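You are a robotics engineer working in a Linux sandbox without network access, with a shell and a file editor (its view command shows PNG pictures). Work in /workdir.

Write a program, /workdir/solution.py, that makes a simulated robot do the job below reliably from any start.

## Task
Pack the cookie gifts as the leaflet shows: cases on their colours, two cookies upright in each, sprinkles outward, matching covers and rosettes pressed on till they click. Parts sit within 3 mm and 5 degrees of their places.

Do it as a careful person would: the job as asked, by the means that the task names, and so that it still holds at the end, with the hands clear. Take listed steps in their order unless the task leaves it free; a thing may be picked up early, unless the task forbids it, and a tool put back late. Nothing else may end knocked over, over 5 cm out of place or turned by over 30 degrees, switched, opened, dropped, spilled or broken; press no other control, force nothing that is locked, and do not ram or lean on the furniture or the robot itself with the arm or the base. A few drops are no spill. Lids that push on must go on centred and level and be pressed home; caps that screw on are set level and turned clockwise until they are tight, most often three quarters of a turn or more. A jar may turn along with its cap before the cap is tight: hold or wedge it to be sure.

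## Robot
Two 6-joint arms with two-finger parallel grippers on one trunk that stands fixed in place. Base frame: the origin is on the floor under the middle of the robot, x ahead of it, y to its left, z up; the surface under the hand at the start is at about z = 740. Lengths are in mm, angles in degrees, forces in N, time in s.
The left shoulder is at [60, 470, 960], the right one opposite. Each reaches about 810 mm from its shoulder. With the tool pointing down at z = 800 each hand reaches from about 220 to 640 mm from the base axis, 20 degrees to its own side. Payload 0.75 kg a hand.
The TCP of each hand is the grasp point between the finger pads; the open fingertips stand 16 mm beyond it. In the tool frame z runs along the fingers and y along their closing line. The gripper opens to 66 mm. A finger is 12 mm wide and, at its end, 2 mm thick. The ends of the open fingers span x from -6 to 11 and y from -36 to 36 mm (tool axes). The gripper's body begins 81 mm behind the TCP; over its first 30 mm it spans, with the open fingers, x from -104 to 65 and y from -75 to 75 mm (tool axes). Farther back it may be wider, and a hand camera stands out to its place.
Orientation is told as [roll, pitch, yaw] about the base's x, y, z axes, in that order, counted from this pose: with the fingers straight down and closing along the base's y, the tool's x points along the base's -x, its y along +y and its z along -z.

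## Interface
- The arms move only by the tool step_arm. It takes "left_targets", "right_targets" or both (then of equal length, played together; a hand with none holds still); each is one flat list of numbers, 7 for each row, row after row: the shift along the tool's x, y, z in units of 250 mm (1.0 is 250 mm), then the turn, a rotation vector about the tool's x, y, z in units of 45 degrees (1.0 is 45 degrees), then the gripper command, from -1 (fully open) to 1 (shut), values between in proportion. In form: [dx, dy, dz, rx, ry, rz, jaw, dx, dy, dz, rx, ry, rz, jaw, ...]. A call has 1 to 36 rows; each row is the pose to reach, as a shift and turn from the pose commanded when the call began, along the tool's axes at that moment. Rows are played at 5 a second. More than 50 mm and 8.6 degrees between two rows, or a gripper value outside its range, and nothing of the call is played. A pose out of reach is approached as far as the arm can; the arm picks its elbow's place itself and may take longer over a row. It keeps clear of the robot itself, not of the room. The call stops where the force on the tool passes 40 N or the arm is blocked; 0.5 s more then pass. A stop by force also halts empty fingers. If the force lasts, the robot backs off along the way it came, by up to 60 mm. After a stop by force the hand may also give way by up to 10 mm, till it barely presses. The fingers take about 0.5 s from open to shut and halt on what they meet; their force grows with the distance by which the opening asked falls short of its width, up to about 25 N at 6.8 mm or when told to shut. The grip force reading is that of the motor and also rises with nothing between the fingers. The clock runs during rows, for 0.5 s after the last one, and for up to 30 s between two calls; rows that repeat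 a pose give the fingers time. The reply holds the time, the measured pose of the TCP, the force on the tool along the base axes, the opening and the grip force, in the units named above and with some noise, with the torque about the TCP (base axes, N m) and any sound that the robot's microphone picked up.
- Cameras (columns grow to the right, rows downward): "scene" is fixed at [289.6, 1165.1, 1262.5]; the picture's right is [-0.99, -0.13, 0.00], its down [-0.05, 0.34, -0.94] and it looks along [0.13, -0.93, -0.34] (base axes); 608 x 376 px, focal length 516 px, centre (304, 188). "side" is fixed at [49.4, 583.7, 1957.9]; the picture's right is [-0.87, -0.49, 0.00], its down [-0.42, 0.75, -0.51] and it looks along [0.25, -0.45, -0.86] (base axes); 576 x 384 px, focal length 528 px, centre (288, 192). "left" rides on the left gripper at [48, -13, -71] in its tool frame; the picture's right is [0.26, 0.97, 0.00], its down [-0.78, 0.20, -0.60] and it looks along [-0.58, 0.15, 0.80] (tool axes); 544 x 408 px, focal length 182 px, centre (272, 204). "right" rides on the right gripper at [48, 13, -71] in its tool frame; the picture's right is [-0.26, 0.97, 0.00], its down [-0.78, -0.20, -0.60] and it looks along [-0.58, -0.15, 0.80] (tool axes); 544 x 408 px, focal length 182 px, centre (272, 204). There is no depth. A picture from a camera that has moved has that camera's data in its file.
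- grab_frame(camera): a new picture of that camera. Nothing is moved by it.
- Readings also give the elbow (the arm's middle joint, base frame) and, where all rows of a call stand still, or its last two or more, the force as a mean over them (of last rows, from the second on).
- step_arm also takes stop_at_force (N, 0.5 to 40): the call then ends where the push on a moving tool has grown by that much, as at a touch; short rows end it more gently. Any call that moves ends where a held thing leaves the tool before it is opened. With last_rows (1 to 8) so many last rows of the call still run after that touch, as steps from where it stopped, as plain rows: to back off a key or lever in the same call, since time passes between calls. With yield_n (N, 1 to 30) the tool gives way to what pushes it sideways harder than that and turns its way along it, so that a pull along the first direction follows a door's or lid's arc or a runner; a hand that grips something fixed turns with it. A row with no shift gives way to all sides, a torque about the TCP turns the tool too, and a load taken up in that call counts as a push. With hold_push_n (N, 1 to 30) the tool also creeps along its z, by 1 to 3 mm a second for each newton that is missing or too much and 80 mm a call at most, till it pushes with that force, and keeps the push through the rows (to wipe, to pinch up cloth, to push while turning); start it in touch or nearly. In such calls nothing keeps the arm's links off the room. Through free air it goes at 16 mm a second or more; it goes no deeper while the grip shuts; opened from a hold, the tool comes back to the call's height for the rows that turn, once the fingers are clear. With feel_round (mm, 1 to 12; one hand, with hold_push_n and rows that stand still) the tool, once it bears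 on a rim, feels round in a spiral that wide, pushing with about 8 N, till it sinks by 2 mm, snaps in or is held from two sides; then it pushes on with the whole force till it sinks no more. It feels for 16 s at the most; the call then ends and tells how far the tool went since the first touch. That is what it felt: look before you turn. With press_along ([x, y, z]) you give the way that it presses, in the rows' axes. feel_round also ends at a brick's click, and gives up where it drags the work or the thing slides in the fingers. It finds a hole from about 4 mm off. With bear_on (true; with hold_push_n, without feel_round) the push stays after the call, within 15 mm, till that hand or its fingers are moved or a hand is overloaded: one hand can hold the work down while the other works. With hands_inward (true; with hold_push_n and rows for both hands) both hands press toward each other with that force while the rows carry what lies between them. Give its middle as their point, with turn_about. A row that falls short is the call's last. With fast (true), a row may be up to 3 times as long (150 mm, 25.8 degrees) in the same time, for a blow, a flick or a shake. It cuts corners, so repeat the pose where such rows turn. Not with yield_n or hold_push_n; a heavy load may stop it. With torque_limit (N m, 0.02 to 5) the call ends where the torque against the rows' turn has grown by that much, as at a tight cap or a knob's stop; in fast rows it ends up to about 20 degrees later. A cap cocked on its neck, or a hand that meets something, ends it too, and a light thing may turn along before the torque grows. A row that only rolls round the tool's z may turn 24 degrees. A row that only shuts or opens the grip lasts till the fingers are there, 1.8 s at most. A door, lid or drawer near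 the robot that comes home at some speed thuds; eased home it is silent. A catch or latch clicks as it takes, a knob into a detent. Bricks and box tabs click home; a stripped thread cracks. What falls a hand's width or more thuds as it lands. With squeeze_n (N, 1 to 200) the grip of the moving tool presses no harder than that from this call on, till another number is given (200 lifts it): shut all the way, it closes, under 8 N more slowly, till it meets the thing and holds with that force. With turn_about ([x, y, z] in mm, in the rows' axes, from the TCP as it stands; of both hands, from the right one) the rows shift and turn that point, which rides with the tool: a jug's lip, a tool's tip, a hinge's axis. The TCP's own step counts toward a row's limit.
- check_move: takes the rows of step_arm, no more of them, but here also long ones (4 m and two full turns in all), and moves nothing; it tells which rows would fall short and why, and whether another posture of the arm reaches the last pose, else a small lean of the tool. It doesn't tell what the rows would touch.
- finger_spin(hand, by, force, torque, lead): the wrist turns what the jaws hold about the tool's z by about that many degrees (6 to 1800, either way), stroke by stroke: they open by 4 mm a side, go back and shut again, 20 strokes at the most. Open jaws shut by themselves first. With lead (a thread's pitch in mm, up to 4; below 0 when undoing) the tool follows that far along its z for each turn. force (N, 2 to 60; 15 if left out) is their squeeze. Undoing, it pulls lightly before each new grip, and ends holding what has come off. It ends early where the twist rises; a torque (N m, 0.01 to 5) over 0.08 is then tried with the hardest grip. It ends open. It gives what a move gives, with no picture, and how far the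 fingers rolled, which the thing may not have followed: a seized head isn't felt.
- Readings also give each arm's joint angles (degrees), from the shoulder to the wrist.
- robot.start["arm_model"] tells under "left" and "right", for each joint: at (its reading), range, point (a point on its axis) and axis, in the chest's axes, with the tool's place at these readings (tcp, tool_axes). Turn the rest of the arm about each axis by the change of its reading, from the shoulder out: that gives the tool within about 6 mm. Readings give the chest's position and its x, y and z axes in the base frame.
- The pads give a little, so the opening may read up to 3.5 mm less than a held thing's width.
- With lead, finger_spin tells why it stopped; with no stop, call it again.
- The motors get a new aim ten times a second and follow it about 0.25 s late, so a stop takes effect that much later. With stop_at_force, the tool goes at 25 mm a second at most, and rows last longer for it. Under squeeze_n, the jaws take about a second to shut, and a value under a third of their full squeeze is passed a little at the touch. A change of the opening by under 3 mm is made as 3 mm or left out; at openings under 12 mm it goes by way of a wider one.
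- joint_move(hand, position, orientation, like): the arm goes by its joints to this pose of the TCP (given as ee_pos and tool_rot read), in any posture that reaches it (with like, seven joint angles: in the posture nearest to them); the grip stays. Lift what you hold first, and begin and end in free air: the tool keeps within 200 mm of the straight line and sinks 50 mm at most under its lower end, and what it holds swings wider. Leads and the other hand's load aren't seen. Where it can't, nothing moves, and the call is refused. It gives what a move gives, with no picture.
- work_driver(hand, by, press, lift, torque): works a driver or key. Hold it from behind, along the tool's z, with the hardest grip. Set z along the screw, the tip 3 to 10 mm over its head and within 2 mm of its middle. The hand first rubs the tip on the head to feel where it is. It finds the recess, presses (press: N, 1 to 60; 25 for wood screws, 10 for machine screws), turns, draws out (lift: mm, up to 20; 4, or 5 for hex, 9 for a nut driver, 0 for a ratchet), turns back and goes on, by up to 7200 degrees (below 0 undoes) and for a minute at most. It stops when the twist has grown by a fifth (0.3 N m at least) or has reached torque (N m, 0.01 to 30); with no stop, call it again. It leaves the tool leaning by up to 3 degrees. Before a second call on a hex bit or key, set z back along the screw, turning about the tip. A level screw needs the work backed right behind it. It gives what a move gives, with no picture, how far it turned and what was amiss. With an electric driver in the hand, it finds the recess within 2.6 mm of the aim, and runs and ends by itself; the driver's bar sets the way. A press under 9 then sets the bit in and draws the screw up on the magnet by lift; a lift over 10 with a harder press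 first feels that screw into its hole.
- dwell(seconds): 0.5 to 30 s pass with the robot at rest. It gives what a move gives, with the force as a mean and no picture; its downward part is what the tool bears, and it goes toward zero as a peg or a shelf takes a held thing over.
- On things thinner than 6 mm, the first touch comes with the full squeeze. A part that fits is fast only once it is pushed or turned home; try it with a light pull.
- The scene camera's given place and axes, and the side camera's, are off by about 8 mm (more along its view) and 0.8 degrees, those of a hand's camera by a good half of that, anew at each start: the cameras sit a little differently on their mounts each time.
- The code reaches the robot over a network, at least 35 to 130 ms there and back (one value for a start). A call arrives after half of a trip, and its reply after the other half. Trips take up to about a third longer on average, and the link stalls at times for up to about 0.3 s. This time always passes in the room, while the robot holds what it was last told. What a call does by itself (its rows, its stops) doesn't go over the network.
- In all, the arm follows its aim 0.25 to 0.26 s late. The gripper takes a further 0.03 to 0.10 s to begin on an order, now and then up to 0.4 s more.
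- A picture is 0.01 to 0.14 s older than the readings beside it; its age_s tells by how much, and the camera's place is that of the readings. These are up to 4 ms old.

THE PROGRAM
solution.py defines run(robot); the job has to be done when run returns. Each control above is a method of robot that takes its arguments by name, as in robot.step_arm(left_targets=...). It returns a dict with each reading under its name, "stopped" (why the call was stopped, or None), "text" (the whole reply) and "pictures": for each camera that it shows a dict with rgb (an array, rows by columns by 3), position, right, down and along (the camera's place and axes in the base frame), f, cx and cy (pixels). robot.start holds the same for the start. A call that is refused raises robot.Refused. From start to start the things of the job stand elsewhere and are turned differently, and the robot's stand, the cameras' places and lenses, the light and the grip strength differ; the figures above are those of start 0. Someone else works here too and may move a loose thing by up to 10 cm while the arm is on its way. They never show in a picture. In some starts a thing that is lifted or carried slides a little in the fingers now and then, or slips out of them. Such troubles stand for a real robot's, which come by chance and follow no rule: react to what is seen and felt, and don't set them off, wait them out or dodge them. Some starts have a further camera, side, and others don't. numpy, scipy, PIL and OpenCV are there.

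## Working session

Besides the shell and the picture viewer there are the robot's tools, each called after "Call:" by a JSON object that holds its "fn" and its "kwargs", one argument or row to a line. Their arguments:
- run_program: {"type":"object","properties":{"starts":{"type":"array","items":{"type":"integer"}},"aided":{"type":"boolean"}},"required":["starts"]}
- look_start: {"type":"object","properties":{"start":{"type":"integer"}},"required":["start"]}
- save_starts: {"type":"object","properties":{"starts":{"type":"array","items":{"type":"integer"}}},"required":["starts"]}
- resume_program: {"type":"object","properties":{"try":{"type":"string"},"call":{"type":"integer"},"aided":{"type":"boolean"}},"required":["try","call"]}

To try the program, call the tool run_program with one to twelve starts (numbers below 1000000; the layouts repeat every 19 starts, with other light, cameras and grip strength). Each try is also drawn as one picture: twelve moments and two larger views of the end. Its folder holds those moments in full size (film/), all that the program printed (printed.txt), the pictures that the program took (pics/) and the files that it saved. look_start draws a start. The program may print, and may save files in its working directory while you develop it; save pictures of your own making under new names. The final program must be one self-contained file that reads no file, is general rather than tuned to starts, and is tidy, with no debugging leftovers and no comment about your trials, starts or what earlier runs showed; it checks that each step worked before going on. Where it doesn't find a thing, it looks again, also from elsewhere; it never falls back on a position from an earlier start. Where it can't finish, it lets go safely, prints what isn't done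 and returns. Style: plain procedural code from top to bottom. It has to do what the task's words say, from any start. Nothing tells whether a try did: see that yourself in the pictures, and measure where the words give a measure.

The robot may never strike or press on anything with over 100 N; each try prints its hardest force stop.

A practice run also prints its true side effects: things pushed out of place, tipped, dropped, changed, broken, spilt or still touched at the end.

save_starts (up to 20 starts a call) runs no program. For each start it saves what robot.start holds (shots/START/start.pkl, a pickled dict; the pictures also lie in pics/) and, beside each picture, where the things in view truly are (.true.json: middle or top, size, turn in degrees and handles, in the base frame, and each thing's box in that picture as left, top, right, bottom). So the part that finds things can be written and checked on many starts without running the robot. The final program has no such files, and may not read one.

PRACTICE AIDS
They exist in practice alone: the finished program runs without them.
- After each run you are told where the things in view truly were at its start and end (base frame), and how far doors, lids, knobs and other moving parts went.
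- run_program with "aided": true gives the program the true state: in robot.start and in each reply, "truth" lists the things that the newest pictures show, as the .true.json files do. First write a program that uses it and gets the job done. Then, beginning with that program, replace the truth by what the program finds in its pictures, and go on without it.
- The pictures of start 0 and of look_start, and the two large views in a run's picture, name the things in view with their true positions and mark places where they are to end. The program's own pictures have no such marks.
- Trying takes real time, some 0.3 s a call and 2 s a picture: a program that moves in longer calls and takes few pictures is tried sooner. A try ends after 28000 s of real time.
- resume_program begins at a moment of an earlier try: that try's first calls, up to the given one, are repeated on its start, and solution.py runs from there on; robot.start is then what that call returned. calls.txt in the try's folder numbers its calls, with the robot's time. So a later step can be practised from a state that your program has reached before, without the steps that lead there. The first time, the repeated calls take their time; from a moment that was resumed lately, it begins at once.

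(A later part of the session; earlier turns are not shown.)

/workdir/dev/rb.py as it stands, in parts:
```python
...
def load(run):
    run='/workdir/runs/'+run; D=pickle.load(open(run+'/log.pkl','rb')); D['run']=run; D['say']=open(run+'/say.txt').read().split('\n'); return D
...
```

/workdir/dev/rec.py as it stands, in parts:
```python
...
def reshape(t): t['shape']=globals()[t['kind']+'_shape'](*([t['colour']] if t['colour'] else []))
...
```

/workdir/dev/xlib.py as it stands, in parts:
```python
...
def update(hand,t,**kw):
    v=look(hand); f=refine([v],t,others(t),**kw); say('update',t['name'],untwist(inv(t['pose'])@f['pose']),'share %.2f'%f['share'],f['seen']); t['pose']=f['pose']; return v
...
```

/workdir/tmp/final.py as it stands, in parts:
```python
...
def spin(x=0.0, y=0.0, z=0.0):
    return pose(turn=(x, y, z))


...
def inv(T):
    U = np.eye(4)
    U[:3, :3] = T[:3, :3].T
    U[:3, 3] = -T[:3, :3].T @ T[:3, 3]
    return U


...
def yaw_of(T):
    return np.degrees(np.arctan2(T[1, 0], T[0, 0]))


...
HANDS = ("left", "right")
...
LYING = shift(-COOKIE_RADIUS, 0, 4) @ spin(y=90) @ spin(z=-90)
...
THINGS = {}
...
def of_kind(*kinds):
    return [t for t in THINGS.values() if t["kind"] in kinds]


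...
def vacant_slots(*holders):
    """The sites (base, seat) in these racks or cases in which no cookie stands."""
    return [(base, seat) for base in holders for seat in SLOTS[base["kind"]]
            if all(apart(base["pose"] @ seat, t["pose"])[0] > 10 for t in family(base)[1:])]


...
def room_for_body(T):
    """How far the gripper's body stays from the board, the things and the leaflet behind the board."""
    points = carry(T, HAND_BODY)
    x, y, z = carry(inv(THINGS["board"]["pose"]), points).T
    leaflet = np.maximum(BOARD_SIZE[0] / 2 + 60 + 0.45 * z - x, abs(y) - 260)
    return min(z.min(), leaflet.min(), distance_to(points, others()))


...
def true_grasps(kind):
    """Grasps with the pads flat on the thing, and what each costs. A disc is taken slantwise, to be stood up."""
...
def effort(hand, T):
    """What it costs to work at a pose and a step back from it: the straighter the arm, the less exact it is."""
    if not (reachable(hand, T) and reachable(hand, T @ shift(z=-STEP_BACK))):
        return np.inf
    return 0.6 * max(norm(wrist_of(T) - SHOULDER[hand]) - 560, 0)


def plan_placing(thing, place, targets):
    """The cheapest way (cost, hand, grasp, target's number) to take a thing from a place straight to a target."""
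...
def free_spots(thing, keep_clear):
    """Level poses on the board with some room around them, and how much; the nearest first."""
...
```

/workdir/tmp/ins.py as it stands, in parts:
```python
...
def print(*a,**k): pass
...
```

```bash
cd /workdir && cat src/g_motion.py
```

```text
# ---------------------------------------------------------------- moving clear of things

HIGH_Z = 880.0                                      # an empty hand at this height passes over everything


def box_points(low, high, spacing):
    """Points on the surface of a box."""
    axes = [np.linspace(a, b, int((b - a) / spacing) + 2) for a, b in zip(low, high)]
    points = np.stack(np.meshgrid(*axes), -1).reshape(-1, 3)
    return points[np.any((points == low) | (points == high), 1)]


def finger_points(width):
    depths = np.array([0, 4, 8, 13, 19, 26, 34, 44, 56, 70, 83])[:, None, None] / 83
    rings = FINGER_HULL[:4] * (1 - depths) + FINGER_HULL[4:8] * depths
    points = np.concatenate([rings, (rings + rings[:, [1, 3, 0, 2]]) / 2]).reshape(-1, 3) + (0, width / 2, 0)
    return np.concatenate([points, points * (1, -1, 1)])


HAND_BODY = np.concatenate([box_points((-104, -75, -111), (65, 75, -81), 18),
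                            box_points((30, -35, -100), (68, 35, -58), 18),
                            box_points((-104, -75, -200), (75, 75, -112), 40)])


def bulk(thing):
    return box_points(thing["shape"]["low"], thing["shape"]["high"], 12)


def distance_to(points, things):
    """How near the points come to any of the things."""
    least = 1000.0
    for thing in things:
        local = carry(inv(thing["pose"]), points)
        local = local[norm(local - np.clip(local, thing["shape"]["low"], thing["shape"]["high"])) < 50]
        if len(local):
            solids = thing["shape"]["solids"]
            least = min(least, (solids[..., :3] @ local.T + solids[..., 3:]).max(1).min())
    return least


def room_for_body(T):
    """How far the gripper's body stays from the board, the things and the leaflet behind the board."""
    points = carry(T, HAND_BODY)
    x, y, z = carry(inv(THINGS["board"]["pose"]), points).T
    leaflet = np.maximum(BOARD_SIZE[0] / 2 + 60 + 0.45 * z - x, abs(y) - 260)
    return min(z.min(), leaflet.min(), distance_to(points, others()))


def room_for_hand(T, width, obstacles):
    """How far the hand stays from the obstacles; the fingertips may come right down to the board."""
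    fingers = carry(T, finger_points(width))
    floor = min(distance_to(fingers, of_kind("board")), fingers[:, 2].min() - TABLE_Z)
    return min(distance_to(fingers, obstacles), floor + 5.5, room_for_body(T) - 8)


def leaning(x, y, z, yaw, lean=0.0, toward=0.0):
    """A tool pose whose fingers point down and by lean toward the given bearing."""
    return pose((x, y, z), carry(spin(z=toward), (0, -lean, 0))) @ spin(z=yaw) @ DOWN


def raised(hand, T, z):
    """The pose at no less than this height, drawn toward the shoulder as far as the arm's reach demands."""
    T = shift(z=max(z - T[2, 3], 0)) @ T
    d = wrist_of(T) - SHOULDER[hand]
    excess = norm(d[:2]) - np.sqrt(REACH ** 2 - d[2] ** 2)
    return shift(*(-max(excess, 0) * unit(d[:2]))) @ T


def park(hand):
    load = load_of(hand)
    travel(hand, leaning(260, SIDE[hand] * 490, 860 if load else 1000, 0), load)


def passes(hand, goals, load):
    """Whether hand and load clear everything between the first of these poses and the last."""
    points = np.concatenate([finger_points(ARM[hand]["width"]), carry(load["held"], bulk(load))])
    start, end = (inverse(hand, T) - ARM[hand]["offset"] for T in goals)
    for q in [start] + path_to(hand, start, end, 15):
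        T = forward(hand, q + ARM[hand]["offset"])
        spots = carry(T, points)
        if spots[:, 2].min() < BOARD_Z + 12 or distance_to(spots, others(load)) < 16 or room_for_body(T) < 15:
            return False
    return True


def travel(hand, goal, load=None):
    """Moves to a pose over everything, once the other hand is away. A load is carried as low as may be."""
    other = HANDS[1 - HANDS.index(hand)]
    if SIDE[other] * tool_pose(other)[1, 3] < 400 and SIDE[hand] * goal[1, 3] < 400:
        park(other)
    ends = tool_pose(hand), goal
    far, turned = apart(*ends)
    if far < 25 and turned < 15:
        move(hand, goal, stride=12)
        return
    z = HIGH_Z
    if load:
        z = next((z for z in np.arange(min(T[2, 3] for T in ends), 940, 10)
                  if passes(hand, [raised(hand, T, z) for T in ends], load)), 940)
    move(hand, *[raised(hand, T, z) for T in ends if T[2, 3] < z - 2], goal, stride=28 if load else 38)


# ---------------------------------------------------------------- choosing how to take a thing

# The height of the fingertips over a thing's underside, the opening on the way there, and its width.
GRIP_Z = {"case": 11.5, "cookie": 39.0, "disc": 1.0, "cover": 20.0, "rosette": 7.0, "stand": 13.0}
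OPENING = {"case": 66.0, "cookie": 20.0, "disc": 66.0, "cover": 66.0, "rosette": 52.0, "stand": 38.0}
WIDTH = {"case": 50.8, "cookie": 8.3, "disc": 55.0, "cover": 51.2, "rosette": 34.0, "stand": 18.5}
ROUND = ("rosette", "disc")
STEP_BACK = 55.0                                    # from a grasp to where the hand looks at it
SHOVE_GAP = 8.0                                     # between the fingers and a case that they are about to shove
LAST_RESORT = 150.0                                 # the extra cost of a grasp that a case may slip from


def grasp_at(z, turn, lean, roll=0.0, x=0.0, y=0.0):
    """The tool in a thing's frame: turned about the vertical, leaning about its closing line, rolled across it."""
    rise = 6.5 * abs(np.sin(np.radians(lean))) + 22 * abs(np.sin(np.radians(roll)))
    return shift(x, y, z + rise) @ spin(z=turn) @ spin(x=roll) @ spin(y=lean) @ DOWN @ inv(TIPS)


def true_grasps(kind):
    """Grasps with the pads flat on the thing, and what each costs. A disc is taken slantwise, to be stood up."""
    if kind == "disc":
        return [(abs(lean - 40) + 0.05 * turn, grasp_at(GRIP_Z[kind], turn, way * lean, x=-0.1 * lean))
                for turn, way in ((0, 1), (180, -1)) for lean in range(32, 57, 4)]
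    turns = range(0, 360, 45 if kind == "rosette" else 180)
    return [(abs(lean), grasp_at(GRIP_Z[kind], turn, lean)) for turn in turns for lean in range(-28, 29, 4)]


def rough_grasps(kind):
    """Grasps that reach farther; the thing turns to the pads as they close."""
    if kind == "rosette":
        return [(abs(lean), grasp_at(GRIP_Z[kind], turn, lean))
                for turn in range(0, 360, 15) for lean in range(-44, 45, 4)]
    if kind == "disc":
        return [(abs(lean) + 4 * z, grasp_at(z, turn, lean))
                for z in (1, 4.5) for turn in range(0, 360, 18) for lean in range(-52, 53, 4)]
    grasps = []
    for skew, roll in itertools.product((0, -9, 9, -18, 18), (0, -8, 8, -14, 14, -20, 20, -26, 26)):
        slant = abs(skew) + abs(roll)
        if slant < 27 and (kind == "cover" or abs(roll) < 9):
            cost = 1.2 * abs(skew) + 2 * abs(roll) + LAST_RESORT * (kind == "case" and slant > 9)
            for z, turn, x in itertools.product((5, 12) if kind == "case" else (16,), (0, 180), (0, -14, 14)):
                y = 0.04 * roll * np.cos(np.radians(turn))
                grasps += [(cost + z + 0.5 * abs(x) + abs(lean), grasp_at(z, turn + skew, lean, roll, x, y))
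                           for lean in range(-48, 49, 6)]
    return grasps


def effort(hand, T):
    """What it costs to work at a pose and a step back from it: the straighter the arm, the less exact it is."""
    if not (reachable(hand, T) and reachable(hand, T @ shift(z=-STEP_BACK))):
        return np.inf
    return 0.6 * max(norm(wrist_of(T) - SHOULDER[hand]) - 560, 0)


def plan_placing(thing, place, targets):
    """The cheapest way (cost, hand, grasp, target's number) to take a thing from a place straight to a target."""
    ways = []
    for hand in HANDS:
        for cost, grasp in true_grasps(thing["kind"]):
            cost += effort(hand, place @ grasp)
            for k, target in enumerate(targets) if cost < np.inf else ():
                roll = inverse(hand, place @ grasp)[5] - inverse(hand, target @ grasp)[5]
                ways.append((cost + effort(hand, target @ grasp) + 0.02 * abs(roll), hand, grasp, k))
    obstacles, opening = [t for t in others(thing) if t["name"] != thing["base"]], OPENING[thing["kind"]]
    for cost, hand, grasp, k in sorted((w for w in ways if w[0] < np.inf), key=lambda w: w[0])[:80]:
        if room_for_hand(place @ grasp, opening, obstacles) > 3 and room_for_body(targets[k] @ grasp) > 6:
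            return cost, hand, grasp, k
    return np.inf, None, None, None


def free_spots(thing, keep_clear):
    """Level poses on the board with some room around them, and how much; the nearest first."""
    board, around, spots = THINGS["board"]["pose"], others(thing), []
    turns = [t for t in sorted(range(-180, 180, 30), key=abs) if wrap(t, thing["shape"]["period"]) == t]
    for x, y in itertools.product(np.arange(-125, 60, 15), np.arange(-400, 401, 20)):
        spot = carry(board, (x, y, 0))
        spots.append((norm(spot[:2] - thing["pose"][:2, 3]) + 0.5 * x, tuple(spot)))
    for _, spot in sorted(spots):
        if distance_to(np.add([spot], (0, 0, 8)), around + keep_clear) > 30:
            for turn in turns:
                place = level(*spot, yaw_of(thing["pose"]) + turn)
                if on_board(thing, place, 3):
                    points = carry(place, bulk(thing))
                    yield place, min(distance_to(points, around), distance_to(points, keep_clear) - 12)


def squared(thing, held):
    """The thing's pose in the tool's frame once it has turned and moved to lie flat between the pads."""
    middle = carry(held, (0, 0, GRIP_Z[thing["kind"]]))
    turn = np.cross(held[:3, 1], (0, np.sign(held[1, 1]), 0)) * (thing["kind"] not in ROUND)
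    return pose(middle * (1, 0, 1), unit(turn) * np.degrees(np.arcsin(norm(turn)))) @ shift(*-middle) @ held


def cheapest_grasps(thing, grasps, opening):
    """A few ways (cost, hand, grasp) for each hand that have room; other ones after a try that failed."""
    ways, skip = [], thing["tries"] % 4
    for hand in HANDS:
        costs = sorted(((cost + effort(hand, thing["pose"] @ grasp), hand, grasp) for cost, grasp in grasps),
                       key=lambda way: way[0])
        roomy = (way for way in costs
                 if way[0] < np.inf and room_for_hand(thing["pose"] @ way[2], opening, others(thing)) > 2)
        ways += list(itertools.islice(roomy, 5 + skip))[-5:]
    return sorted(ways, key=lambda way: way[0])


def plan_fetching(thing, ways, targets, keep_clear):
    """One of the ways (hand, grasp, spot) to take a thing to a free spot from which it can go to a target."""
    spots = list(free_spots(thing, keep_clear))
    for limit, gap, goals in ((20, 24, targets), (35, 16, targets), (50, 12, targets), (1000, 12, [])):
        for spot in (place for place, room in spots if room > gap):
            for cost, hand, grasp in ways:
                T = spot @ inv(squared(thing, inv(grasp)))
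                if (cost - ways[0][0] + effort(hand, T) < limit
                        and room_for_hand(T, OPENING[thing["kind"]], others(thing)) > 5):
                    if not goals or plan_placing(thing, spot, goals)[0] < limit + 10:
                        return hand, grasp, spot
                    break
    lose(thing)
    raise Trouble(f"there is no way to fetch the {thing['name']}")


def touches_behind(case, turn):
    """Places for the shut fingers just off the middle of the case's side that faces -y, once turned so."""
    side, touches = footprint(case, spin(z=-turn))[:, 1].min(), []
    for yaw, lean in itertools.product(range(0, 360, 15), range(-52, 53, 4)):
        touch = grasp_at(4, yaw, lean)
        points = carry(touch, finger_points(0))
        points = points[points[:, 2] < CASE_TOP + 4]
        front = points[points[:, 1] > points[:, 1].max() - 1.5].mean(0)
        touches.append((abs(lean) + 0.2 * abs(wrap(yaw, 90)),
                        spin(z=turn) @ shift(-front[0], side - front[1] - SHOVE_GAP) @ touch))
    return touches


def awkwardness(case, place):
    """What it would cost to take a case that has come to lie about there."""
    grasps, costs = rough_grasps("case"), []
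    for turn in (-8, 8):
        ways = cheapest_grasps(dict(case, pose=place @ spin(z=turn)), grasps, OPENING["case"])
        costs.append(ways[0][0] if ways else 2 * LAST_RESORT)
    return np.mean(costs) + 0.5 * min(norm(place[:3, 3] - shoulder) for shoulder in SHOULDER.values())


def plan_shoving(case):
    """A way (hand, touch, stroke) to shove a case, square to one of its sides, to a better place; or None."""
    best, plan = awkwardness(case, case["pose"]) - 10, None
    for turn in range(0, 360, 90):
        push = (case["pose"] @ spin(z=turn))[:3, 1]
        ways = cheapest_grasps(case, touches_behind(case, turn), 0)
        for length in (25, 50, 75, 100):
            place, stroke = shift(*(length * push)) @ case["pose"], (length + SHOVE_GAP) * push
            ends = [shift(*stroke) @ case["pose"] @ touch for _, _, touch in ways]
            ways = [way for way, T in zip(ways, ends)
                    if effort(way[1], T) < np.inf and room_for_hand(T, 0, others(case)) > 2]
            if not ways or not on_board(case, place, -10) or distance_to(carry(place, bulk(case)), others(case)) < 12:
                break
            cost = awkwardness(case, place)
            if cost < best:
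                best, plan = cost, (*ways[0][1:], stroke)
    return plan
```

```bash
cd /workdir && cat src/j_task.py; sed -n 100,175p src/i_handling.py; sed -n 415,478p src/i_handling.py
```

```text
# ---------------------------------------------------------------- drawing the stand within reach of both hands

def crowding(route, thing):
    """By how much the stand, along this route, comes nearer to a thing than is safe."""
    body = box_points((-145, -42, 5), (145, 42, 15), 24)
    safe = min(18, distance_to(carry(route[0], body), [thing]) - 3)
    return max(safe - distance_to(np.concatenate([carry(T, body) for T in route]), [thing]), 0)


def in_the_way(route):
    return [t for t in of_kind(*LOOSE) if not t["base"] and crowding(route, t) > 0]


def stand_route(goal, slack):
    """Poses along which the stand slides to the goal (x, y, yaw), past the racks and past as much else as may be."""
    stand, routes = THINGS["stand"], []
    start = np.r_[stand["pose"][:2, 3], yaw_of(stand["pose"])]
    end = np.r_[goal[:2], start[2] + wrap(goal[2] - start[2])]
    if norm((end - start)[:2]) < slack[0] and abs(end[2] - start[2]) < slack[1]:
        return []
    for along, aside, turned in itertools.product((0, 0.5, 1), (0, -45, 45, -90, 90), (0, 0.5, 1)):
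        corner = start + (end - start) * (along, 0, turned) + (0, aside, 0)
        legs = [np.linspace(a, b, int(norm((b - a) * (1, 1, 2.5)) / 15) + 2)
                for a, b in ((start, corner), (corner, end))]
        route = [level(x, y, BOARD_Z, yaw) for x, y, yaw in np.concatenate([legs[0], legs[1][1:]])]
        cost = len(route) + 10 * sum(crowding(route, t) for t in of_kind("rack"))
        routes.append((cost + 15 * len(in_the_way(route)), len(routes), route))
    return min(routes)[2]


def handles():
    """Where the stand can be held, as (thing, grasp): by a wall between its empty pockets, else by a gift."""
    stand = THINGS["stand"]
    gifts = [t for t in family(stand) if t["kind"] == "cover"] or [t for t in family(stand) if t["kind"] == "case"]
    if gifts:
        return [(gift, grasp) for gift in gifts for _, grasp in true_grasps(gift["kind"])]
    return [(stand, grasp_at(GRIP_Z["stand"], turn, lean, x=x))
            for x, turn, lean in itertools.product((-46, 46), (-90, 90), range(-30, 31, 5))]


def slide_stand(route):
    """Slides the stand along the route, as far as one hand can."""
    stand, ways = THINGS["stand"], []
    for hand, (handle, grasp) in itertools.product(HANDS, handles()):
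        hold = inv(stand["pose"]) @ handle["pose"] @ grasp
        costs = np.array([effort(hand, T @ hold) for T in route] + [np.inf])
        count = int(np.argmax(costs > 18))
        cost = 180 - tilt_of(grasp) + 0.2 * abs(hold[0, 3]) + costs[:count].max(initial=0) - 100 * count
        ways.append((cost, len(ways), hand, handle, grasp, hold, count))
    for _, _, hand, handle, grasp, hold, count in sorted(ways):
        if count > 1 and all(room_for_body(T @ hold) > 8 for T in route[:count]):
            say('SLIDE', hand, handle['name'], 'lean %.0f' % (180 - tilt_of(grasp)), count, len(route))  #dbg
            if not grip(hand, handle, grasp):
                raise Trouble(f"the fingers missed the {handle['name']}")
            stand.update(held=inv(tool_pose(hand)) @ stand["pose"], hand=hand)
            path = [shift(z=stand["pose"][2, 3] - BOARD_Z - 2) @ T @ inv(stand["held"]) for T in route[1:count]]
            move(hand, *path, stride=20, free=False)
            move(hand, shift(*(path[-1] - tool_pose(hand))[:2, 3]) @ path[-1], stride=20, free=False)
            say('slid', untwist(inv(route[count - 1]) @ tool_pose(hand) @ stand['held']).round(1)); truth(handle, stand)  #dbg
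            return leave_on_board(hand, stand, RELEASE[handle["kind"]])
    raise Trouble("the stand is out of reach")


def move_stand(goal, slack):
    """Slides the stand to within slack (mm, degrees) of the goal, after taking aside what lies in its way."""
    for _ in range(12):
        route = stand_route(goal, slack)
        if not route:
            return
        blocking = in_the_way(route)
        say('ROUTE', len(route), [t['name'] for t in blocking])  #dbg
        if blocking:
            thing = min(blocking, key=lambda t: t["pose"][0, 3])
            sites = sites_for("case", thing["colour"]) if thing["kind"] == "case" else []
            with counted(thing):
                fetch(thing, [route[-1] @ seat for _, seat in sites], [dict(THINGS["stand"], pose=T) for T in route])
        else:
            slide_stand(route)
    raise Trouble("the stand does not come along")


def bring_stand():
    """Draws the stand to the middle of the board's front, where both hands reach all pockets."""
    front, yaw = THINGS["board"]["pose"][0, 3] - BOARD_SIZE[0] / 2, yaw_of(THINGS["stand"]["pose"])
    move_stand(np.array([front + 50, 0, yaw + wrap(90 - yaw, 180)]), (22, 9))


# ---------------------------------------------------------------- the job

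PARTS = ("case", "cookie", "cookie", "cover", "rosette")    # of each gift, in the leaflet's order
GIFT_ORDER = ("pink", "teal", "red")                        # the middle gift is packed last


def gift(colour):
    """The parts of this gift that are in place."""
    return [t for case in of_kind("case") if case["colour"] == colour and case["base"] for t in family(case)]


def sites_for(kind, colour):
    """The sites (base, seat) for a part of this gift."""
    if kind == "case":
        return [(THINGS["stand"], level(POCKET_X[colour], 0, POCKET_FLOOR, turn)) for turn in (0, 180)]
    case = THINGS[colour + " case"]
    if kind == "cookie":
        return vacant_slots(case)
    if kind == "cover":
        return [(case, level(0, 0, CASE_LEDGE, turn)) for turn in (0, 180)]
    return [(THINGS[colour + " cover"], level(0, 0, COVER_TOP, turn)) for turn in range(0, 360, 45)]


def spares(kind, colour):
    return [t for t in of_kind(kind) if t["colour"] in (None, colour) and root_of(t)["kind"] != "stand"]


def choose(kind, colour, sites):
    """The part to take next: one that has come to lie on something, else the one that is easiest to place."""
    targets = [base["pose"] @ seat for base, seat in sites]

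    def cost(thing):
        stray = not thing["base"] and thing["pose"][2, 3] > BOARD_Z + 3
        stock = len(family(root_of(thing))) if colour == GIFT_ORDER[-1] else 0
        return min(plan_placing(thing, thing["pose"], targets)[0], 200) - 30 * stock - 200 * stray + 80 * thing["tries"]

    if not spares(kind, colour):
        raise Trouble(f"there is no {kind} for the {colour} gift")
    return min(spares(kind, colour), key=cost)


def stand_up(disc):
    """Stands a fallen cookie in any slot that a slanting hand reaches, from where it can be taken by its faces."""
    lose(disc)
    find_lost()
    if disc["kind"] == "disc":
        sites = vacant_slots(*of_kind("rack"), *(case for case in of_kind("case") if case["base"]))
        deliver(disc, [(base, seat @ spin(z=turn) @ inv(LYING)) for base, seat in sites for turn in (0, 180)])
        lose(disc)
        find_lost()


def add_part(colour):
    """Adds the next part to a gift."""
    bring_stand()
    kind = PARTS[len(gift(colour))]
    sites = sites_for(kind, colour)
    if kind == "cookie":
        sites = [min(sites, key=lambda site: (site[0]["pose"] @ site[1])[0, 3])]    # far slots suit fallen cookies
        for disc in of_kind("disc")[:1]:
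            if disc["tries"] < 2 or not spares(kind, colour):
                with counted(disc):
                    stand_up(disc)
    thing = choose(kind, colour, sites)
    with counted(thing):
        if kind == "cookie":
            find_sprinkles("left" if thing["pose"][1, 3] > 0 else "right", thing)
        deliver(thing, sites)


def pack(colour, count):
    """Sees to it that a gift has more than count parts."""
    while len(gift(colour)) <= count:
        add_part(colour)


def persist(step, *arguments):
    """Carries out a step, with new tries when it goes wrong. Tells whether it got done."""
    for _ in range(7):
        try:
            for hand in HANDS if ROBOT["upset"] else ():
                free_hand(hand)
            find_lost()
            ROBOT["upset"] = False
            step(*arguments)
            return True
        except (Trouble, ROBOT["link"].Refused) as trouble:
            ROBOT["upset"] = True
            print(f"Trouble: {trouble}.")
            say('TROUBLE', trouble, ROBOT['heard'])  #dbg
    return False


def look_round():
    """Calibrates the robot and finds the things of the job."""
    THINGS.clear()
    views = survey()
    calibrate(views)
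    find_all(views)
    if "stand" not in THINGS:
        raise Trouble("the job needs the stand")


def pack_all():
    """Packs the gifts part by part, takes up once more what was left undone, and slides the stand back."""
    stand = THINGS["stand"]
    home = np.r_[stand["pose"][:2, 3], yaw_of(stand["pose"])]
    for _, count, colour in itertools.product(range(2), range(len(PARTS)), GIFT_ORDER):
        if len(gift(colour)) == count and (spares(PARTS[count], colour) or of_kind("disc")):
            say('=====', 3 * count + GIFT_ORDER.index(colour), PARTS[count], colour); snap(3 * count + GIFT_ORDER.index(colour))  #dbg
            persist(pack, colour, count)
    say('===== 15'); snap(15)  #dbg
    if not persist(move_stand, home, (30, 18)):
        print("Not done: the stand is not back at its place.")


def run(robot):
    start_arms(robot)
    if persist(look_round):
        pack_all()
    for hand in HANDS:
        persist(park, hand)
    for colour in COLOURS:
        lacking = ", ".join(PARTS[len(gift(colour)):])
        print(f"Not done: the {colour} gift lacks its {lacking}." if lacking else f"The {colour} gift is packed.")
    thing["doubts"] = thing["doubts"] + 1 if fit["share"] < 0.45 else 0
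    if not thing["doubts"]:
        thing.update(pose=fit["pose"], held=inv(view_tool(view)) @ fit["pose"])
    return view


def pick(hand, thing, grasp):
    if not grip(hand, thing, grasp):
        lose(thing)
        raise Trouble(f"the fingers missed the {thing['name']}")
    ROBOT["heard"] = ""
    thing.update(held=squared(thing, inv(tool_pose(hand)) @ thing["pose"]), base=None, hand=hand, doubts=0)
    move(hand, raised(hand, tool_pose(hand), tool_pose(hand)[2, 3] + 30), stride=8)
    find_held(hand, thing)


def let_go(hand, thing, opening):
    """Opens the fingers, draws them back and returns a view of the thing."""
    held = thing.pop("held")
    if thing["kind"] not in ("case", "cookie"):
        relax(hand)
    relocate(thing, tool_pose(hand) @ held)
    set_jaw(hand, opening)
    for _ in range(3):
        if ARM[hand]["width"] < opening - 5:        # the fingertips are caught beside the thing
            say('CAUGHT', ARM[hand]['width'])  #dbg
            set_jaw(hand, ARM[hand]["width"] - 4)
            move(hand, shift(z=3) @ tool_pose(hand), stride=3, free=False)
            set_jaw(hand, opening)
    move(hand, tool_pose(hand) @ shift(z=-STEP_BACK), stride=12)
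    return look(hand)


def leave_on_board(hand, thing, opening):
    """Lets go of a thing on the board, and finds where it has come to rest."""
    view = let_go(hand, thing, opening)
    relocate(thing, level(*thing["pose"][:2, 3], BOARD_Z, yaw_of(thing["pose"])))
    thing["free"] = FLAT
    if not locate([view], thing):
        search(thing, [view])


def set_down(hand, thing, spot):
    """Puts the held thing on a free spot; from a little higher if it may hang askew."""
    travel(hand, shift(z=18) @ spot @ inv(thing["held"]), thing)
    find_held(hand, thing)
    move(hand, shift(z=8 if thing["doubts"] else -0.5) @ spot @ inv(thing["held"]), stride=5, free=False)
    leave_on_board(hand, thing, RELEASE[thing["kind"]])


def shove(case, hand, touch, stroke):
    approach(hand, case, touch, 0)
    move(hand, shift(*stroke) @ case["pose"] @ touch, stride=8, free=False)
    case.update(held=inv(tool_pose(hand)) @ shift(*(stroke - SHOVE_GAP * unit(stroke))) @ case["pose"], hand=hand)
    leave_on_board(hand, case, 0)


def fetch(thing, targets, keep_clear):
    """Brings a thing to a free spot and returns True; a case that no safe grasp reaches is only shoved nearer."""
    ways = cheapest_grasps(thing, rough_grasps(thing["kind"]), OPENING[thing["kind"]])
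    if thing["kind"] == "case" and thing["pose"][2, 3] < BOARD_Z + 4 and all(w[0] > LAST_RESORT for w in ways):
        plan = plan_shoving(thing)
        if plan:
            say('SHOVE', thing['name'], thing['pose'][:2, 3], plan[0], 'lean %.0f' % (180 - tilt_of(plan[1])), plan[2])  #dbg
            shove(thing, *plan)
            return False
    hand, grasp, spot = plan_fetching(thing, ways, targets, keep_clear)
    say('FETCH', thing['name'], hand, 'cost %.0f lean %.0f' % (ways[0][0], 180 - tilt_of(grasp)), spot[:2, 3], round(yaw_of(spot)))  #dbg
    pick(hand, thing, grasp)
    set_down(hand, thing, spot)
    return True


def lookouts(hand, thing, base, seat):
    """Tool poses beside and over the seat; first those from which the held thing hides the least of the base."""
    form, view, ways = assembly(base), look(hand), []
    """Turns the cookie's frame, if need be, so that its sprinkles are on its +y side."""
    ahead = specks_on(hand, cookie, 1)
    if ahead < SPRINKLED and specks_on(hand, cookie, -1) > ahead + SPRINKLED / 3:
        cookie["pose"] = cookie["pose"] @ spin(z=180)


def deliver(thing, sites):
    """Brings a thing to one of the sites (base, seat), by way of a free spot if it lies awkwardly."""
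    ready = thing["kind"] not in LOOSE
    for _ in range(5):
        targets = [base["pose"] @ seat for base, seat in sites]
        cost, hand, grasp, k = plan_placing(thing, thing["pose"], targets)
        if hand and (ready or (cost < 45 and thing["free"] == FLAT)):
            say('DELIVER', thing['name'], hand, 'lean %.0f cost %.0f' % (180 - tilt_of(grasp), cost))  #dbg
            if thing["kind"] == "cover":
                inspect(hand, sites[k][0], targets[k] @ grasp)
            pick(hand, thing, grasp)
            return (put_on if thing["kind"] == "cover" else insert)(hand, thing, *sites[k])
        if ready:
            break
        ready = fetch(thing, targets, [])
    raise Trouble(f"the {thing['name']} is out of reach")


def lay_aside(hand, thing):
    """Sets the held thing down on the nearest free spot."""
    for spot, room in free_spots(thing, []):
        T = spot @ inv(thing["held"])
        if room > 15 and effort(hand, T) < 20 and room_for_hand(T, OPENING[thing["kind"]], others(thing)) > 5:
            return set_down(hand, thing, spot)
    raise Trouble(f"there is no room for the {thing['name']}")


def put_back(hand, cookie):
    """Puts the held cookie back into a rack, or else aside."""
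    sites = [(rack, seat @ spin(z=turn)) for rack, seat in vacant_slots(*of_kind("rack")) for turn in (0, 180)]
    costs = [effort(hand, rack["pose"] @ seat @ inv(cookie["held"])) for rack, seat in sites]
    if cookie["tries"] > 3 or min(costs, default=np.inf) == np.inf:
        return lay_aside(hand, cookie)
    with counted(cookie):
        insert(hand, cookie, *sites[np.argmin(costs)])


def unload(hand, thing):
    """Gets rid of the held thing, or notes that it is gone."""
    if thing["kind"] == "stand":
        leave_on_board(hand, thing, OPEN if ARM[hand]["width"] > 30 else RELEASE["stand"])
    elif not holds(hand, thing):
        thing["pose"] = tool_pose(hand) @ thing.pop("held")
        say('DROPPED', thing['name'], thing['pose'][:3, 3])  #dbg
        lose(thing)
    elif thing["kind"] == "cookie":
        put_back(hand, thing)
    else:
        lay_aside(hand, thing)


def free_hand(hand):
    """Gets a hand empty and up after a step went wrong."""
    if load_of(hand):
        unload(hand, load_of(hand))
    if tool_pose(hand)[2, 3] < HIGH_Z - 5:
        set_jaw(hand, ARM[hand]["width"] + 12)
        move(hand, raised(hand, tool_pose(hand), HIGH_Z), stride=15, free=False)
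```

```bash
cd /workdir && cat dev/mkres2.py dev/mkres3.py dev/rb.py dev/part.py dev/x17.py; ls runs | tail -12; grep -n "=====\|out of reach\|slip" runs/046_start123/printed.txt | head -40
```

```text
# mkres2.py TAG run... : state of each run at that snapshot tag, chosen by the robot's time
import sys,pickle,base64,zlib
S={}
for run in sys.argv[2:]:
    D=pickle.load(open(f'/workdir/runs/{run}/log.pkl','rb')); base=len(open(f'/workdir/runs/{run}/calls.txt').read().strip().split('\n'))-len(D['log'])
    n=[k for k,v in D['snap'].items() if v[0]==int(sys.argv[1])][0]
    st=pickle.loads(D['snap'][n][1])
    for t in st['THINGS'].values(): t['shape']=None
    r=[x[2] for x in D['log'][:n] if 'time' in x[2]][-1]
    S[tuple(r['left_ee_pos']+r['right_ee_pos'])]=base64.b64encode(zlib.compress(pickle.dumps(st))).decode(); print(run,n+base)
open('/workdir/dev/state.py','w').write(f'''
STATES={S!r}
def resume(robot):
    import pickle,base64,zlib
    ROBOT.update(link=robot,heard='',upset=False)
    key=min(STATES,key=lambda k:norm(np.subtract(k,list(robot.start['left_ee_pos'])+list(robot.start['right_ee_pos']))))
    for k,v in pickle.loads(zlib.decompress(base64.b64decode(STATES[key]))).items(): globals()[k].update(v)
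    for t in THINGS.values(): reshape(t); t.setdefault('tries',0); t['pose']=twist(untwist(t['pose']))
''')
# mkres3.py run call : state after replaying the run up to that call
exec(open('/workdir/dev/replay.py').read())
import base64,zlib
RUN,CALL=sys.argv[1],int(sys.argv[2])
replay('/workdir/runs/'+RUN,upto=CALL)
print(TXT[-4:])
st=pickle.loads(pickle.dumps(dict(ARM=ARM,THINGS=THINGS)))
for t in st['THINGS'].values(): t['shape']=None
r=[x[2] for x in F.log if 'time' in x[2]][-1]
S={tuple(r['left_ee_pos']+r['right_ee_pos']):base64.b64encode(zlib.compress(pickle.dumps(st))).decode()}
s=open('/workdir/dev/state.py').read(); open('/workdir/dev/state.py','w').write(f'\nSTATES={S!r}\n'+s[s.index('def resume'):])
# rebuild the state at a logged single-view fit
import sys,re; sys.path.insert(0,'/workdir/dev')
exec(open('/workdir/dev/replay.py').read()); exec(source())
_SH={}
def shp(name):
    k=name.split()
    if k[0]=='stand': key=('stand',None)
    elif k[0] in('cookie','rosette','rack','board'): key=(k[0],None)
    else: key=(k[1],k[0])
    if key not in _SH: _SH[key]=globals()[key[0]+'_shape'](*([key[1]] if key[1] else []))
    return key+(_SH[key],)
def load(run):
    run='/workdir/runs/'+run; D=pickle.load(open(run+'/log.pkl','rb')); D['run']=run; D['say']=open(run+'/say.txt').read().split('\n'); return D
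def rebuild(D,f):
    THINGS.clear()
    for name,(T,base) in f['things'].items():
        kind,colour,form=shp(name); add_thing(name,kind,form,T.copy(),colour,base)
    v=f['view']; h=v['hand']; name,kw,r=D["log"][f["n"]-1]; p=loadpic(D["run"],f["n"],h,r['pictures'][h])
    ARM[h]=dict(offset=inverse(h,v['tool'])-v['q'],mount=inv(v['tool'])@v['camera'])
    return dict(hand=h,q=v['q'],image=p['rgb'].astype(np.float32)*v['gain'].astype(np.float32),focal=p['f'],centre=np.array([p['cx'],p['cy']])-.5,fingers=fingers_shape(v['width']))
def calls_with(D,pat):
    return [(int(m[1]),l) for l in D['say'] for m in [re.match(r'\[(\d+)\]',l)] if m and re.search(pat,l)]

WORK={}
def pack_part(first=0, last=15):
    stand = THINGS["stand"]
    home = WORK.setdefault('home', np.r_[stand["pose"][:2, 3], yaw_of(stand["pose"])])
    for k, (count, colour) in list(enumerate(itertools.product(range(len(PARTS)), GIFT_ORDER)))[first:last]:
        say('=====', k, PARTS[count], colour); snap(k)
        if len(gift(colour)) == count: persist(pack, colour, count)
    if last == 15: persist(move_stand, home, (30, 18))
def run(robot):
    resume(robot); pack_part(3,9)
    for hand in HANDS: persist(park, hand)
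045_start118
045_start119
046_start120
046_start121
046_start122
046_start123
046_start124
046_start125
046_start126
046_start127
046_start128
046_start136
3:Trouble: the cookie 5 is out of reach.
4:Trouble: the cookie 5 is out of reach.
5:Trouble: the cookie 5 is out of reach.
6:Trouble: the cookie 5 is out of reach.
7:Trouble: the cookie 5 is out of reach.
8:Trouble: the cookie 5 is out of reach.
9:Trouble: the cookie 5 is out of reach.
10:Trouble: the cookie 5 is out of reach.
11:Trouble: the cookie 5 is out of reach.
13:Trouble: the cookie 5 is out of reach.
14:Trouble: the cookie 5 is out of reach.
16:Trouble: the cookie 5 is out of reach.
```

```bash
cd /workdir && cat > tmp/d123.py <<'E'
exec(open('dev/rb.py').read())
D=load('046_start123')
print(sorted((k,v[0]) for k,v in D['snap'].items()))
n=[k for k,v in D['snap'].items() if v[0]==8][0]
st=pickle.loads(D['snap'][n][1])
for k,v in st.items(): globals()[k].update(v)
for t in THINGS.values():
    reshape(t)
    print(t['name'],t['kind'],t['base'],t['pose'][:3,3].round(),round(yaw_of(t['pose'])))
disc=of_kind('disc')[0]
sites = vacant_slots(*of_kind("rack"), *(case for case in of_kind("case") if case["base"]))
sites=[(base, seat @ spin(z=turn) @ inv(LYING)) for base, seat in sites for turn in (0, 180)]
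for base,seat in sites:
    T=base['pose']@seat
    out=[]
    for hand in HANDS:
        for cost,g in true_grasps('disc'):
            e=effort(hand,T@g)
            if e<np.inf: out.append((hand[0],round(cost,0),round(e),round(room_for_body(T@g))))
    print(base['name'],T[:3,3].round(),out)
E
python tmp/d123.py; grep -n "FETCH\|DELIVER" runs/046_start123/say.txt | head -30; grep -n "reshape" -A8 dev/rec.py | head -30
```

```text
[(30, 0), (123, 1), (151, 2), (176, 3), (213, 4), (255, 5), (330, 6), (370, 7), (414, 8), (618, 9), (677, 10), (706, 12), (742, 13), (778, 8), (981, 15)]
17:[30] FETCH red case left cost 5 lean 0 [290.45 211.72] 2
25:[47] FETCH teal case right cost 5 lean 0 [ 291.64 -328.28] -67
33:[64] FETCH pink case right cost 11 lean 6 [ 306.86 -428.24] 24
47:[95] DELIVER pink case right lean 0 cost 0
67:[123] DELIVER teal case right lean 12 cost 17
84:[151] DELIVER red case left lean 0 cost 2
103:[180] DELIVER cookie 3 right lean 0 cost 1
132:[217] DELIVER cookie 6 left lean 0 cost 0
164:[258] DELIVER cookie 5 left lean 0 cost 0
184:[288] DELIVER cookie 2 right lean 0 cost 1
217:[333] DELIVER cookie 1 right lean 0 cost 3
248:[374] DELIVER cookie 4 left lean 0 cost 3
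283:[424] FETCH cookie 5 right cost 36 lean 28 [410.85  31.99] -142
293:[455] FETCH cookie 5 left cost 4 lean 0 [410.85  31.99] -143
303:[484] FETCH cookie 5 left cost 4 lean 0 [410.85  31.99] -144
313:[514] FETCH cookie 5 left cost 4 lean 0 [410.85  31.99] -145
323:[543] FETCH cookie 5 left cost 4 lean 0 [410.85  31.99] -145
333:[572] FETCH cookie 5 left cost 4 lean 0 [410.85  31.99] -145
343:[600] FETCH cookie 5 left cost 4 lean 0 [410.85  31.99] -144
352:[620] FETCH pink cover right cost 44 lean 8 [ 381.95 -468.08] -178
359:[637] DELIVER pink cover right lean 0 cost 1
383:[677] DELIVER teal cover right lean 16 cost 16
402:[706] DELIVER rosette 2 left lean 20 cost 21
424:[742] DELIVER rosette 3 left lean 0 cost 0
448:[787] FETCH cookie 5 left cost 5 lean 4 [410.85  31.99] -174
458:[815] FETCH cookie 5 left cost 6 lean 4 [410.85  31.99] 157
468:[843] FETCH cookie 5 right cost 4 lean 20 [410.85  31.99] 157
478:[875] FETCH cookie 5 right cost 4 lean 20 [410.85  31.99] 155
488:[905] FETCH cookie 5 left cost 4 lean 4 [410.85  31.99] 155
498:[933] FETCH cookie 5 left cost 6 lean 4 [410.85  31.99] 156
29:def reshape(t): t['shape']=globals()[t['kind']+'_shape'](*([t['colour']] if t['colour'] else []))
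30-def run(robot):
31-    np.set_printoptions(precision=2,suppress=True,linewidth=200)
32-    ROBOT['truth']=robot.start.get('truth')
33-    try: _main(_Rec(robot))
34-    except Exception: print(_tb.format_exc()[-400:])
35-    finally:
36-        st={k:v for k,v in robot.start.items() if k!='pictures'}; st['pictures']={c:{k:v for k,v in p.items() if k!='rgb'} for c,p in robot.start.get('pictures',{}).items()}
37-        _pk.dump(dict(start=st,log=_LOG,snap=_SNAP,fits=_FITS),open('log.pkl','wb')); open('say.txt','w').write('\n'.join(_TXT)+'\n')Traceback (most recent call last):
  File "/workdir/tmp/d123.py", line 8, in <module>
    reshape(t)
    ^^^^^^^
NameError: name 'reshape' is not defined
```

```bash
cd /workdir && sed -i "s/^    reshape(t)/    t['shape']=globals()[t['kind']+'_shape'](*([t['colour']] if t['colour'] else []))/" tmp/d123.py && python tmp/d123.py; sed -n 160,186p runs/046_start123/say.txt | cut -c1-200; sed -n 278,300p runs/046_start123/say.txt | cut -c1-200
```

```text
[(30, 0), (123, 1), (151, 2), (176, 3), (213, 4), (255, 5), (330, 6), (370, 7), (414, 8), (618, 9), (677, 10), (706, 12), (742, 13), (778, 8), (981, 15)]
board board None [416. -68. 748.] 0
stand stand None [312.  -9. 748.] 88
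rack 1 rack None [ 448. -298.  749.] -90
rack 2 rack None [446. 162. 750.] -90
pink case case stand [ 309. -100.  760.] 88
red case case stand [312.  -8. 760.] -91
teal case case stand [315.  83. 760.] -91
cookie 1 cookie pink case [ 323. -101.  763.] -92
cookie 2 cookie red case [298.  -8. 763.] 89
cookie 3 cookie pink case [ 296. -100.  763.] 88
cookie 4 cookie teal case [328.  83. 763.] -91
cookie 5 disc None [362.  -1. 748.] 59
cookie 6 cookie teal case [301.  83. 763.] 89
pink cover cover None [ 416. -479.  749.] -88
red cover cover None [ 604. -322.  746.] -70
teal cover cover None [ 496. -473.  749.] 10
rosette 1 rosette None [407. 253. 748.] 6
rosette 2 rosette None [553. 200. 747.] 8
rosette 3 rosette None [277. 300. 747.] -22
rack 1 [ 416. -298.  781.] [('r', 12.0, 0, 46), ('r', 16.0, 0, 52), ('r', 25.0, 0, 48)]
rack 1 [ 408. -298.  781.] [('r', 13.0, 0, -2), ('r', 17.0, 0, 1), ('r', 21.0, 0, 10), ('r', 25.0, 0, 12)]
rack 1 [ 452. -298.  781.] [('r', 12.0, 0, 34), ('r', 16.0, 0, 52), ('r', 21.0, 0, 38), ('r', 25.0, 0, 48)]
rack 1 [ 444. -298.  781.] [('r', 21.0, 0, -9), ('r', 25.0, 0, 0)]
rack 1 [ 488. -298.  781.] [('r', 12.0, 0, 25), ('r', 16.0, 0, 31), ('r', 21.0, 0, 38), ('r', 25.0, 0, 48)]
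rack 1 [ 480. -298.  781.] []
rack 2 [414. 162. 782.] [('l', 8.0, 0, -5), ('l', 4.0, 0, -1), ('l', 0.0, 0, 1), ('l', 4.0, 0, 2), ('l', 8.0, 0, 2), ('l', 12.0, 0, 1), ('l', 16.0, 0, 7), ('l', 13.0, 0, 0), ('l', 17.0, 0, -1), ('l', 21.0, 0, 3), ('l', 25.0, 0, 7)]
rack 2 [406. 162. 782.] [('l', 16.0, 2, 31)]
rack 2 [450. 162. 782.] [('l', 8.0, 0, -5), ('l', 4.0, 0, -2), ('l', 0.0, 0, -1), ('l', 4.0, 0, 0), ('l', 8.0, 0, 3), ('l', 12.0, 0, 5), ('l', 16.0, 0, 9), ('l', 17.0, 0, -9), ('l', 13.0, 0, -3), ('l', 9.0, 0, -6), ('l', 13.0, 0, -2), ('l', 17.0, 0, -3), ('l', 21.0, 0, -2), ('l', 25.0, 0, -1)]
rack 2 [442. 162. 782.] []
rack 2 [486. 162. 782.] [('l', 8.0, 0, 1), ('l', 4.0, 0, 5), ('l', 0.0, 0, 7), ('l', 4.0, 0, 9), ('l', 8.0, 0, 12), ('l', 12.0, 0, 18), ('l', 16.0, 0, 27), ('l', 17.0, 0, -9), ('l', 13.0, 0, -7), ('l', 9.0, 0, -2), ('l', 13.0, 0, -3), ('l', 17.0, 0, -2), ('l', 21.0, 0, -2), ('l', 25.0, 0, -2)]
rack 2 [478. 162. 782.] []
red case [329.  -9. 790.] [('l', 8.0, 0, 43), ('l', 12.0, 0, 40), ('l', 16.0, 0, 37), ('r', 8.0, 0, 43), ('r', 12.0, 0, 40), ('r', 16.0, 0, 37)]
red case [321.  -9. 790.] []
[255] fit teal case [-0.2  0.1  0.   0.   0.   0.1] share 0.67 col 0.82 n 386 
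[255] ===== 5 cookie red
[258] fit rack 2 [-0.2  0.2 -1.   0.   0.   0. ] share 0.80 col 0.89 n 366 
[258] sprinkles 1 0.45
[258] DELIVER cookie 5 left lean 0 cost 0
[262] fit rack 2 [ 0.1 -0.3  0.2  0.   0.   0.2] share 0.70 col 0.90 n 425 
[264] fit rack 2 [-0.2  0.5 -0.1  0.   0.  -0.2] share 0.68 col 0.86 n 386 
[267] closed 8.1 5.5
[269] held [ 2.  -0.  -0.   0.   0.2 -0. ] share 1.00 col 0.50 n 12 w 8.1
[270] lookouts 16 [200, 192, 191]
[272] TROUBLE stopped in row 11 (left hand): the held thing left the tool; the commanded pose is now the measured one 
[272] DROPPED cookie 5 [310.     4.3  831.31]
[281] fallen flat 1.21 any 1.63 tilt 47 [359.  24. 768.]
[281] in slot red case 0 [ 0.3  0.1  0.8 -0.1  1.1  2.9] share 0.56 col 0.42 n 506
[281] in slot red case -11 [-0.3 -0.3 -0.1 -0.6  0.4  2.2] share 0.50 col 0.37 n 380
[281] in slot red case 11 [ 0.2  0.7 -0.   0.9  0.5 -0.4] share 0.48 col 0.34 n 462
[281] in slot red case 0 [0.  0.5 0.4 0.7 1.2 0.2] share 0.43 col 0.53 n 432
[281] in slot red case -11 [-0.1  1.6 -1.5  4.2  0.1  0.6] share 0.60 col 0.29 n 603
[281] in slot red case 11 [ 0.4  1.5  2.1 -0.5  0.9  1. ] share 0.61 col 0.68 n 489
[285] fit cookie 5 [ 1.   1.6  1.1 -0.  -0.   0.5] share 0.58 col 0.44 n 103 BAD
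[285] fit cookie 5 [-30.6  -9.9  69.7 -99.9  58.9 -82.4] share 0.59 col 0.50 n 49 
[285] TROUBLE the cookie 5 has moved 
[288] fit rack 1 [0.1 0.  0.  0.  0.  0.1] share 0.84 col 0.95 n 360 
[288] sprinkles 1 0.48
[288] DELIVER cookie 2 right lean 0 cost 1
[292] fit rack 1 [ 0.  -0.3  0.4  0.   0.  -0.3] share 0.81 col 0.92 n 465 
[294] fit rack 1 [ 0.1  0.1 -0.3  0.   0.   0. ] share 0.78 col 0.93 n 386 
[424] fallen flat 1.34 any 1.67 tilt 48 [358.  24. 767.]
[424] in slot red case 0 [ 0.1  1.   1.7 -0.2 -0.2 -0.8] share 0.50 col 0.40 n 530
[424] in slot red case -11 [-0.6 -0.2 -0.1  0.7  0.6  1.7] share 0.46 col 0.39 n 383
[424] in slot red case 11 [ 0.2 -1.1  0.7 -0.6 -0.  -2.1] share 0.48 col 0.37 n 386
[424] fit cookie 5 [ 19.6  15.9  19.   47.6 -34.3 116.1] share 0.83 col 0.83 n 368 
[424] FETCH cookie 5 right cost 36 lean 28 [410.85  31.99] -142
[427] fit cookie 5 [-1.1 -3.3 -2.4  1.5  1.6 -2.4] share 0.80 col 0.96 n 128 
[429] fit cookie 5 [ 0.2  1.8  2.  -0.5  1.8 -0.2] share 0.78 col 0.93 n 130 
[434] closed 54.2 6.9
[436] held [ 0.  -0.1  0.3  0.6 -0.2  0.1] share 0.75 col 0.83 n 115 w 54.2
[438] held [-0.3 -0.2 -0.1 -0.2  0.4  0.4] share 0.67 col 0.96 n 115 w 54.2
[443] fit cookie 5 [ 0.2 -0.3  0.   0.  -0.  -0.5] share 0.82 col 0.99 n 130 
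[443] TROUBLE the cookie 5 is out of reach 
[455] fallen flat 1.66 any 0.93 tilt 86 [409.  40. 778.]
[455] fit cookie 5 [ 1.3  1.8  0.   0.   0.  -0.6] share 0.80 col 0.86 n 576 
[455] FETCH cookie 5 left cost 4 lean 0 [410.85  31.99] -143
[458] fit cookie 5 [-0.2 -0.   0.   0.   0.   1. ] share 0.85 col 0.94 n 157 
[460] fit cookie 5 [-0.1 -0.2  0.   0.  -0.  -0.3] share 0.74 col 0.94 n 151 
[463] closed 54.2 7.0
[465] held [ 0.4  0.   1.2 -1.8 -0.9  0.3] share 0.80 col 0.89 n 122 w 54.2
[467] held [ 0.3 -0.   0.1 -0.6 -0.7  0.1] share 0.76 col 0.90 n 120 w 54.2
[472] fit cookie 5 [-0.1 -0.5  0.   0.  -0.   0.7] share 0.85 col 0.95 n 164 
[472] TROUBLE the cookie 5 is out of reach 
```

```bash
cd /workdir && sed -n 138,184p src/c_shapes.py; cat >> tmp/d123.py <<'E'
print('---')
targets=[b['pose']@s for b,s in sites]
import time; t0=time.time()
spots=list(free_spots(disc,[]))
print(len(spots),time.time()-t0, sum(r>12 for _,r in spots))
seen={}
for p,r in spots:
    seen.setdefault(tuple(p[:2,3].round()),[]).append((round(yaw_of(p)),round(r)))
ks=list(seen)
for k in ks[:6]: print(k,seen[k])
t0=time.time(); n=0
for p,r in spots:
    if r>12:
        c=plan_placing(disc,p,targets); n+=1
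        if c[0]<np.inf: print(p[:2,3].round(),round(yaw_of(p)),round(r),round(c[0]),c[1],c[3])
        if time.time()-t0>25: break
print(n)
E
python tmp/d123.py | sed -n '/---/,$p' | head -70
```

```text
def cookie_outline(frame, trim=0.0):
    """Edges and solids of a cookie: five plain lobes below, five iced ones on top, its sprinkles toward +y."""
    middle, edges = frame @ shift(0, -1, COOKIE_RADIUS), []
    for lobe in (middle @ spin(y=around) @ shift(22.8 - trim) for around in range(18, 163, 36)):
        for y in (-2.1, -0.7, 0.7, 2.1):
            edges += rounded(lobe @ shift(y=y), 6.1, range(-70, 71, 10), "any")
        for rim in (lobe @ spin(y=angle) @ shift(6.1, y) for angle in range(-75, 76, 25) for y in (-3, 3)):
            edges.append(np.r_[rim[:3, 3], rim[:3, 2], -rim[:3, 0], CONTRAST["any"]])
    for around in range(196, 345, 4):
        wave = np.radians(10 * (around - 270))
        rim = middle @ spin(y=around) @ shift(26.5 - trim + 1.1 * np.cos(wave)) @ spin(y=22 * np.sin(wave)) @ spin(x=90)
        edges += rounded(rim @ shift(z=-3), 0.8, range(-90, 0, 10), "any")
        edges += rounded(rim @ shift(z=2.7), 0.8, range(0, 91, 10), "any")
    for y in (-3.2, 3.7):
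        border = carry(middle, [(-26, y, 3.8), (-14, y, 1.2), (8, y, 6), (26, y, 6.5)])
        edges += [e for a, b in zip(border, border[1:]) for e in line(a, b, frame[:3, 2], "icing", 2.5)]
    solids = [carry(middle @ spin(x=90), [e[:3] for z in (-half, half) for e in circle(radius, z, "any", 10)])
              for radius, half in ((26, 1.8), (22.5, 2.7))]
    return edges, solids


def cookie_shape():
    marks = patches("icing", 50, (-16, -8, 0, 8, 16), (-2, 0.5)) + patches("not icing", 50, (-12, 0, 12), (-12, 10))
    return shape(*cookie_outline(np.eye(4)), marks)


def disc_shape():
    marks = patches("icing", 7, (10,), (-20, -10, 0, 10, 20)) + patches("icing", 7, (17,), (-14, -5, 5, 14))
    marks += patches("icing", 7, (23,), (-6, 0, 6)) + patches("gold", 7, (-2,), (-22, -8, 8, 22))
    marks += patches("gold", 7, (-14,), (-17, 0, 17)) + patches("gold", 7, (-23,), (0,))
    for x, y, *_ in circle(33, 0, "any", 14):
        marks.append(("not icing" if x > 0 else "not gold", 5, x, y))
    return shape(*cookie_outline(LYING, 0.7), marks, 360)


def cookie_end_shape(side):
    """The end of a cookie at this side of its x, where an iced lobe stands over a plain one."""
    edges = []
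    for around, radius, contrast in ((18, 22.4, "wood"), (-18, 20.3 if side > 0 else 23.1, "icing")):
        for y in np.linspace(-3, 1, 6):
            lobe = level(0, y, COOKIE_RADIUS, 90 - 90 * side) @ spin(y=around) @ shift(radius)
            edges += rounded(lobe, 6.1, range(-70, 71, 10), contrast)
    return shape(edges)


---
2952 1.3031373023986816 2178
(np.float64(396.0), np.float64(-8.0)) [(59, 5), (29, 4), (89, 15), (-1, 14), (119, 5), (-31, 4), (149, 5), (-61, 5), (179, 14), (-91, 15), (-151, 5), (-121, 5)]
(np.float64(396.0), np.float64(12.0)) [(59, 4), (29, 4), (89, 14), (-1, 13), (119, 4), (-31, 4), (149, 4), (-61, 4), (179, 14), (-91, 14), (-151, 4), (-121, 5)]
(np.float64(396.0), np.float64(-28.0)) [(59, 5), (29, 5), (89, 15), (-1, 14), (119, 5), (-31, 5), (149, 6), (-61, 5), (179, 15), (-91, 15), (-151, 5), (-121, 6)]
(np.float64(396.0), np.float64(32.0)) [(59, 4), (29, 3), (89, 14), (-1, 12), (119, 4), (-31, 3), (149, 4), (-61, 3), (179, 13), (-91, 14), (-151, 3), (-121, 4)]
(np.float64(411.0), np.float64(-8.0)) [(59, 20), (29, 19), (89, 30), (-1, 29), (119, 20), (-31, 19), (149, 20), (-61, 20), (179, 29), (-91, 30), (-151, 20), (-121, 20)]
(np.float64(411.0), np.float64(12.0)) [(59, 19), (29, 19), (89, 29), (-1, 28), (119, 19), (-31, 19), (149, 19), (-61, 19), (179, 29), (-91, 29), (-151, 19), (-121, 20)]
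576
```

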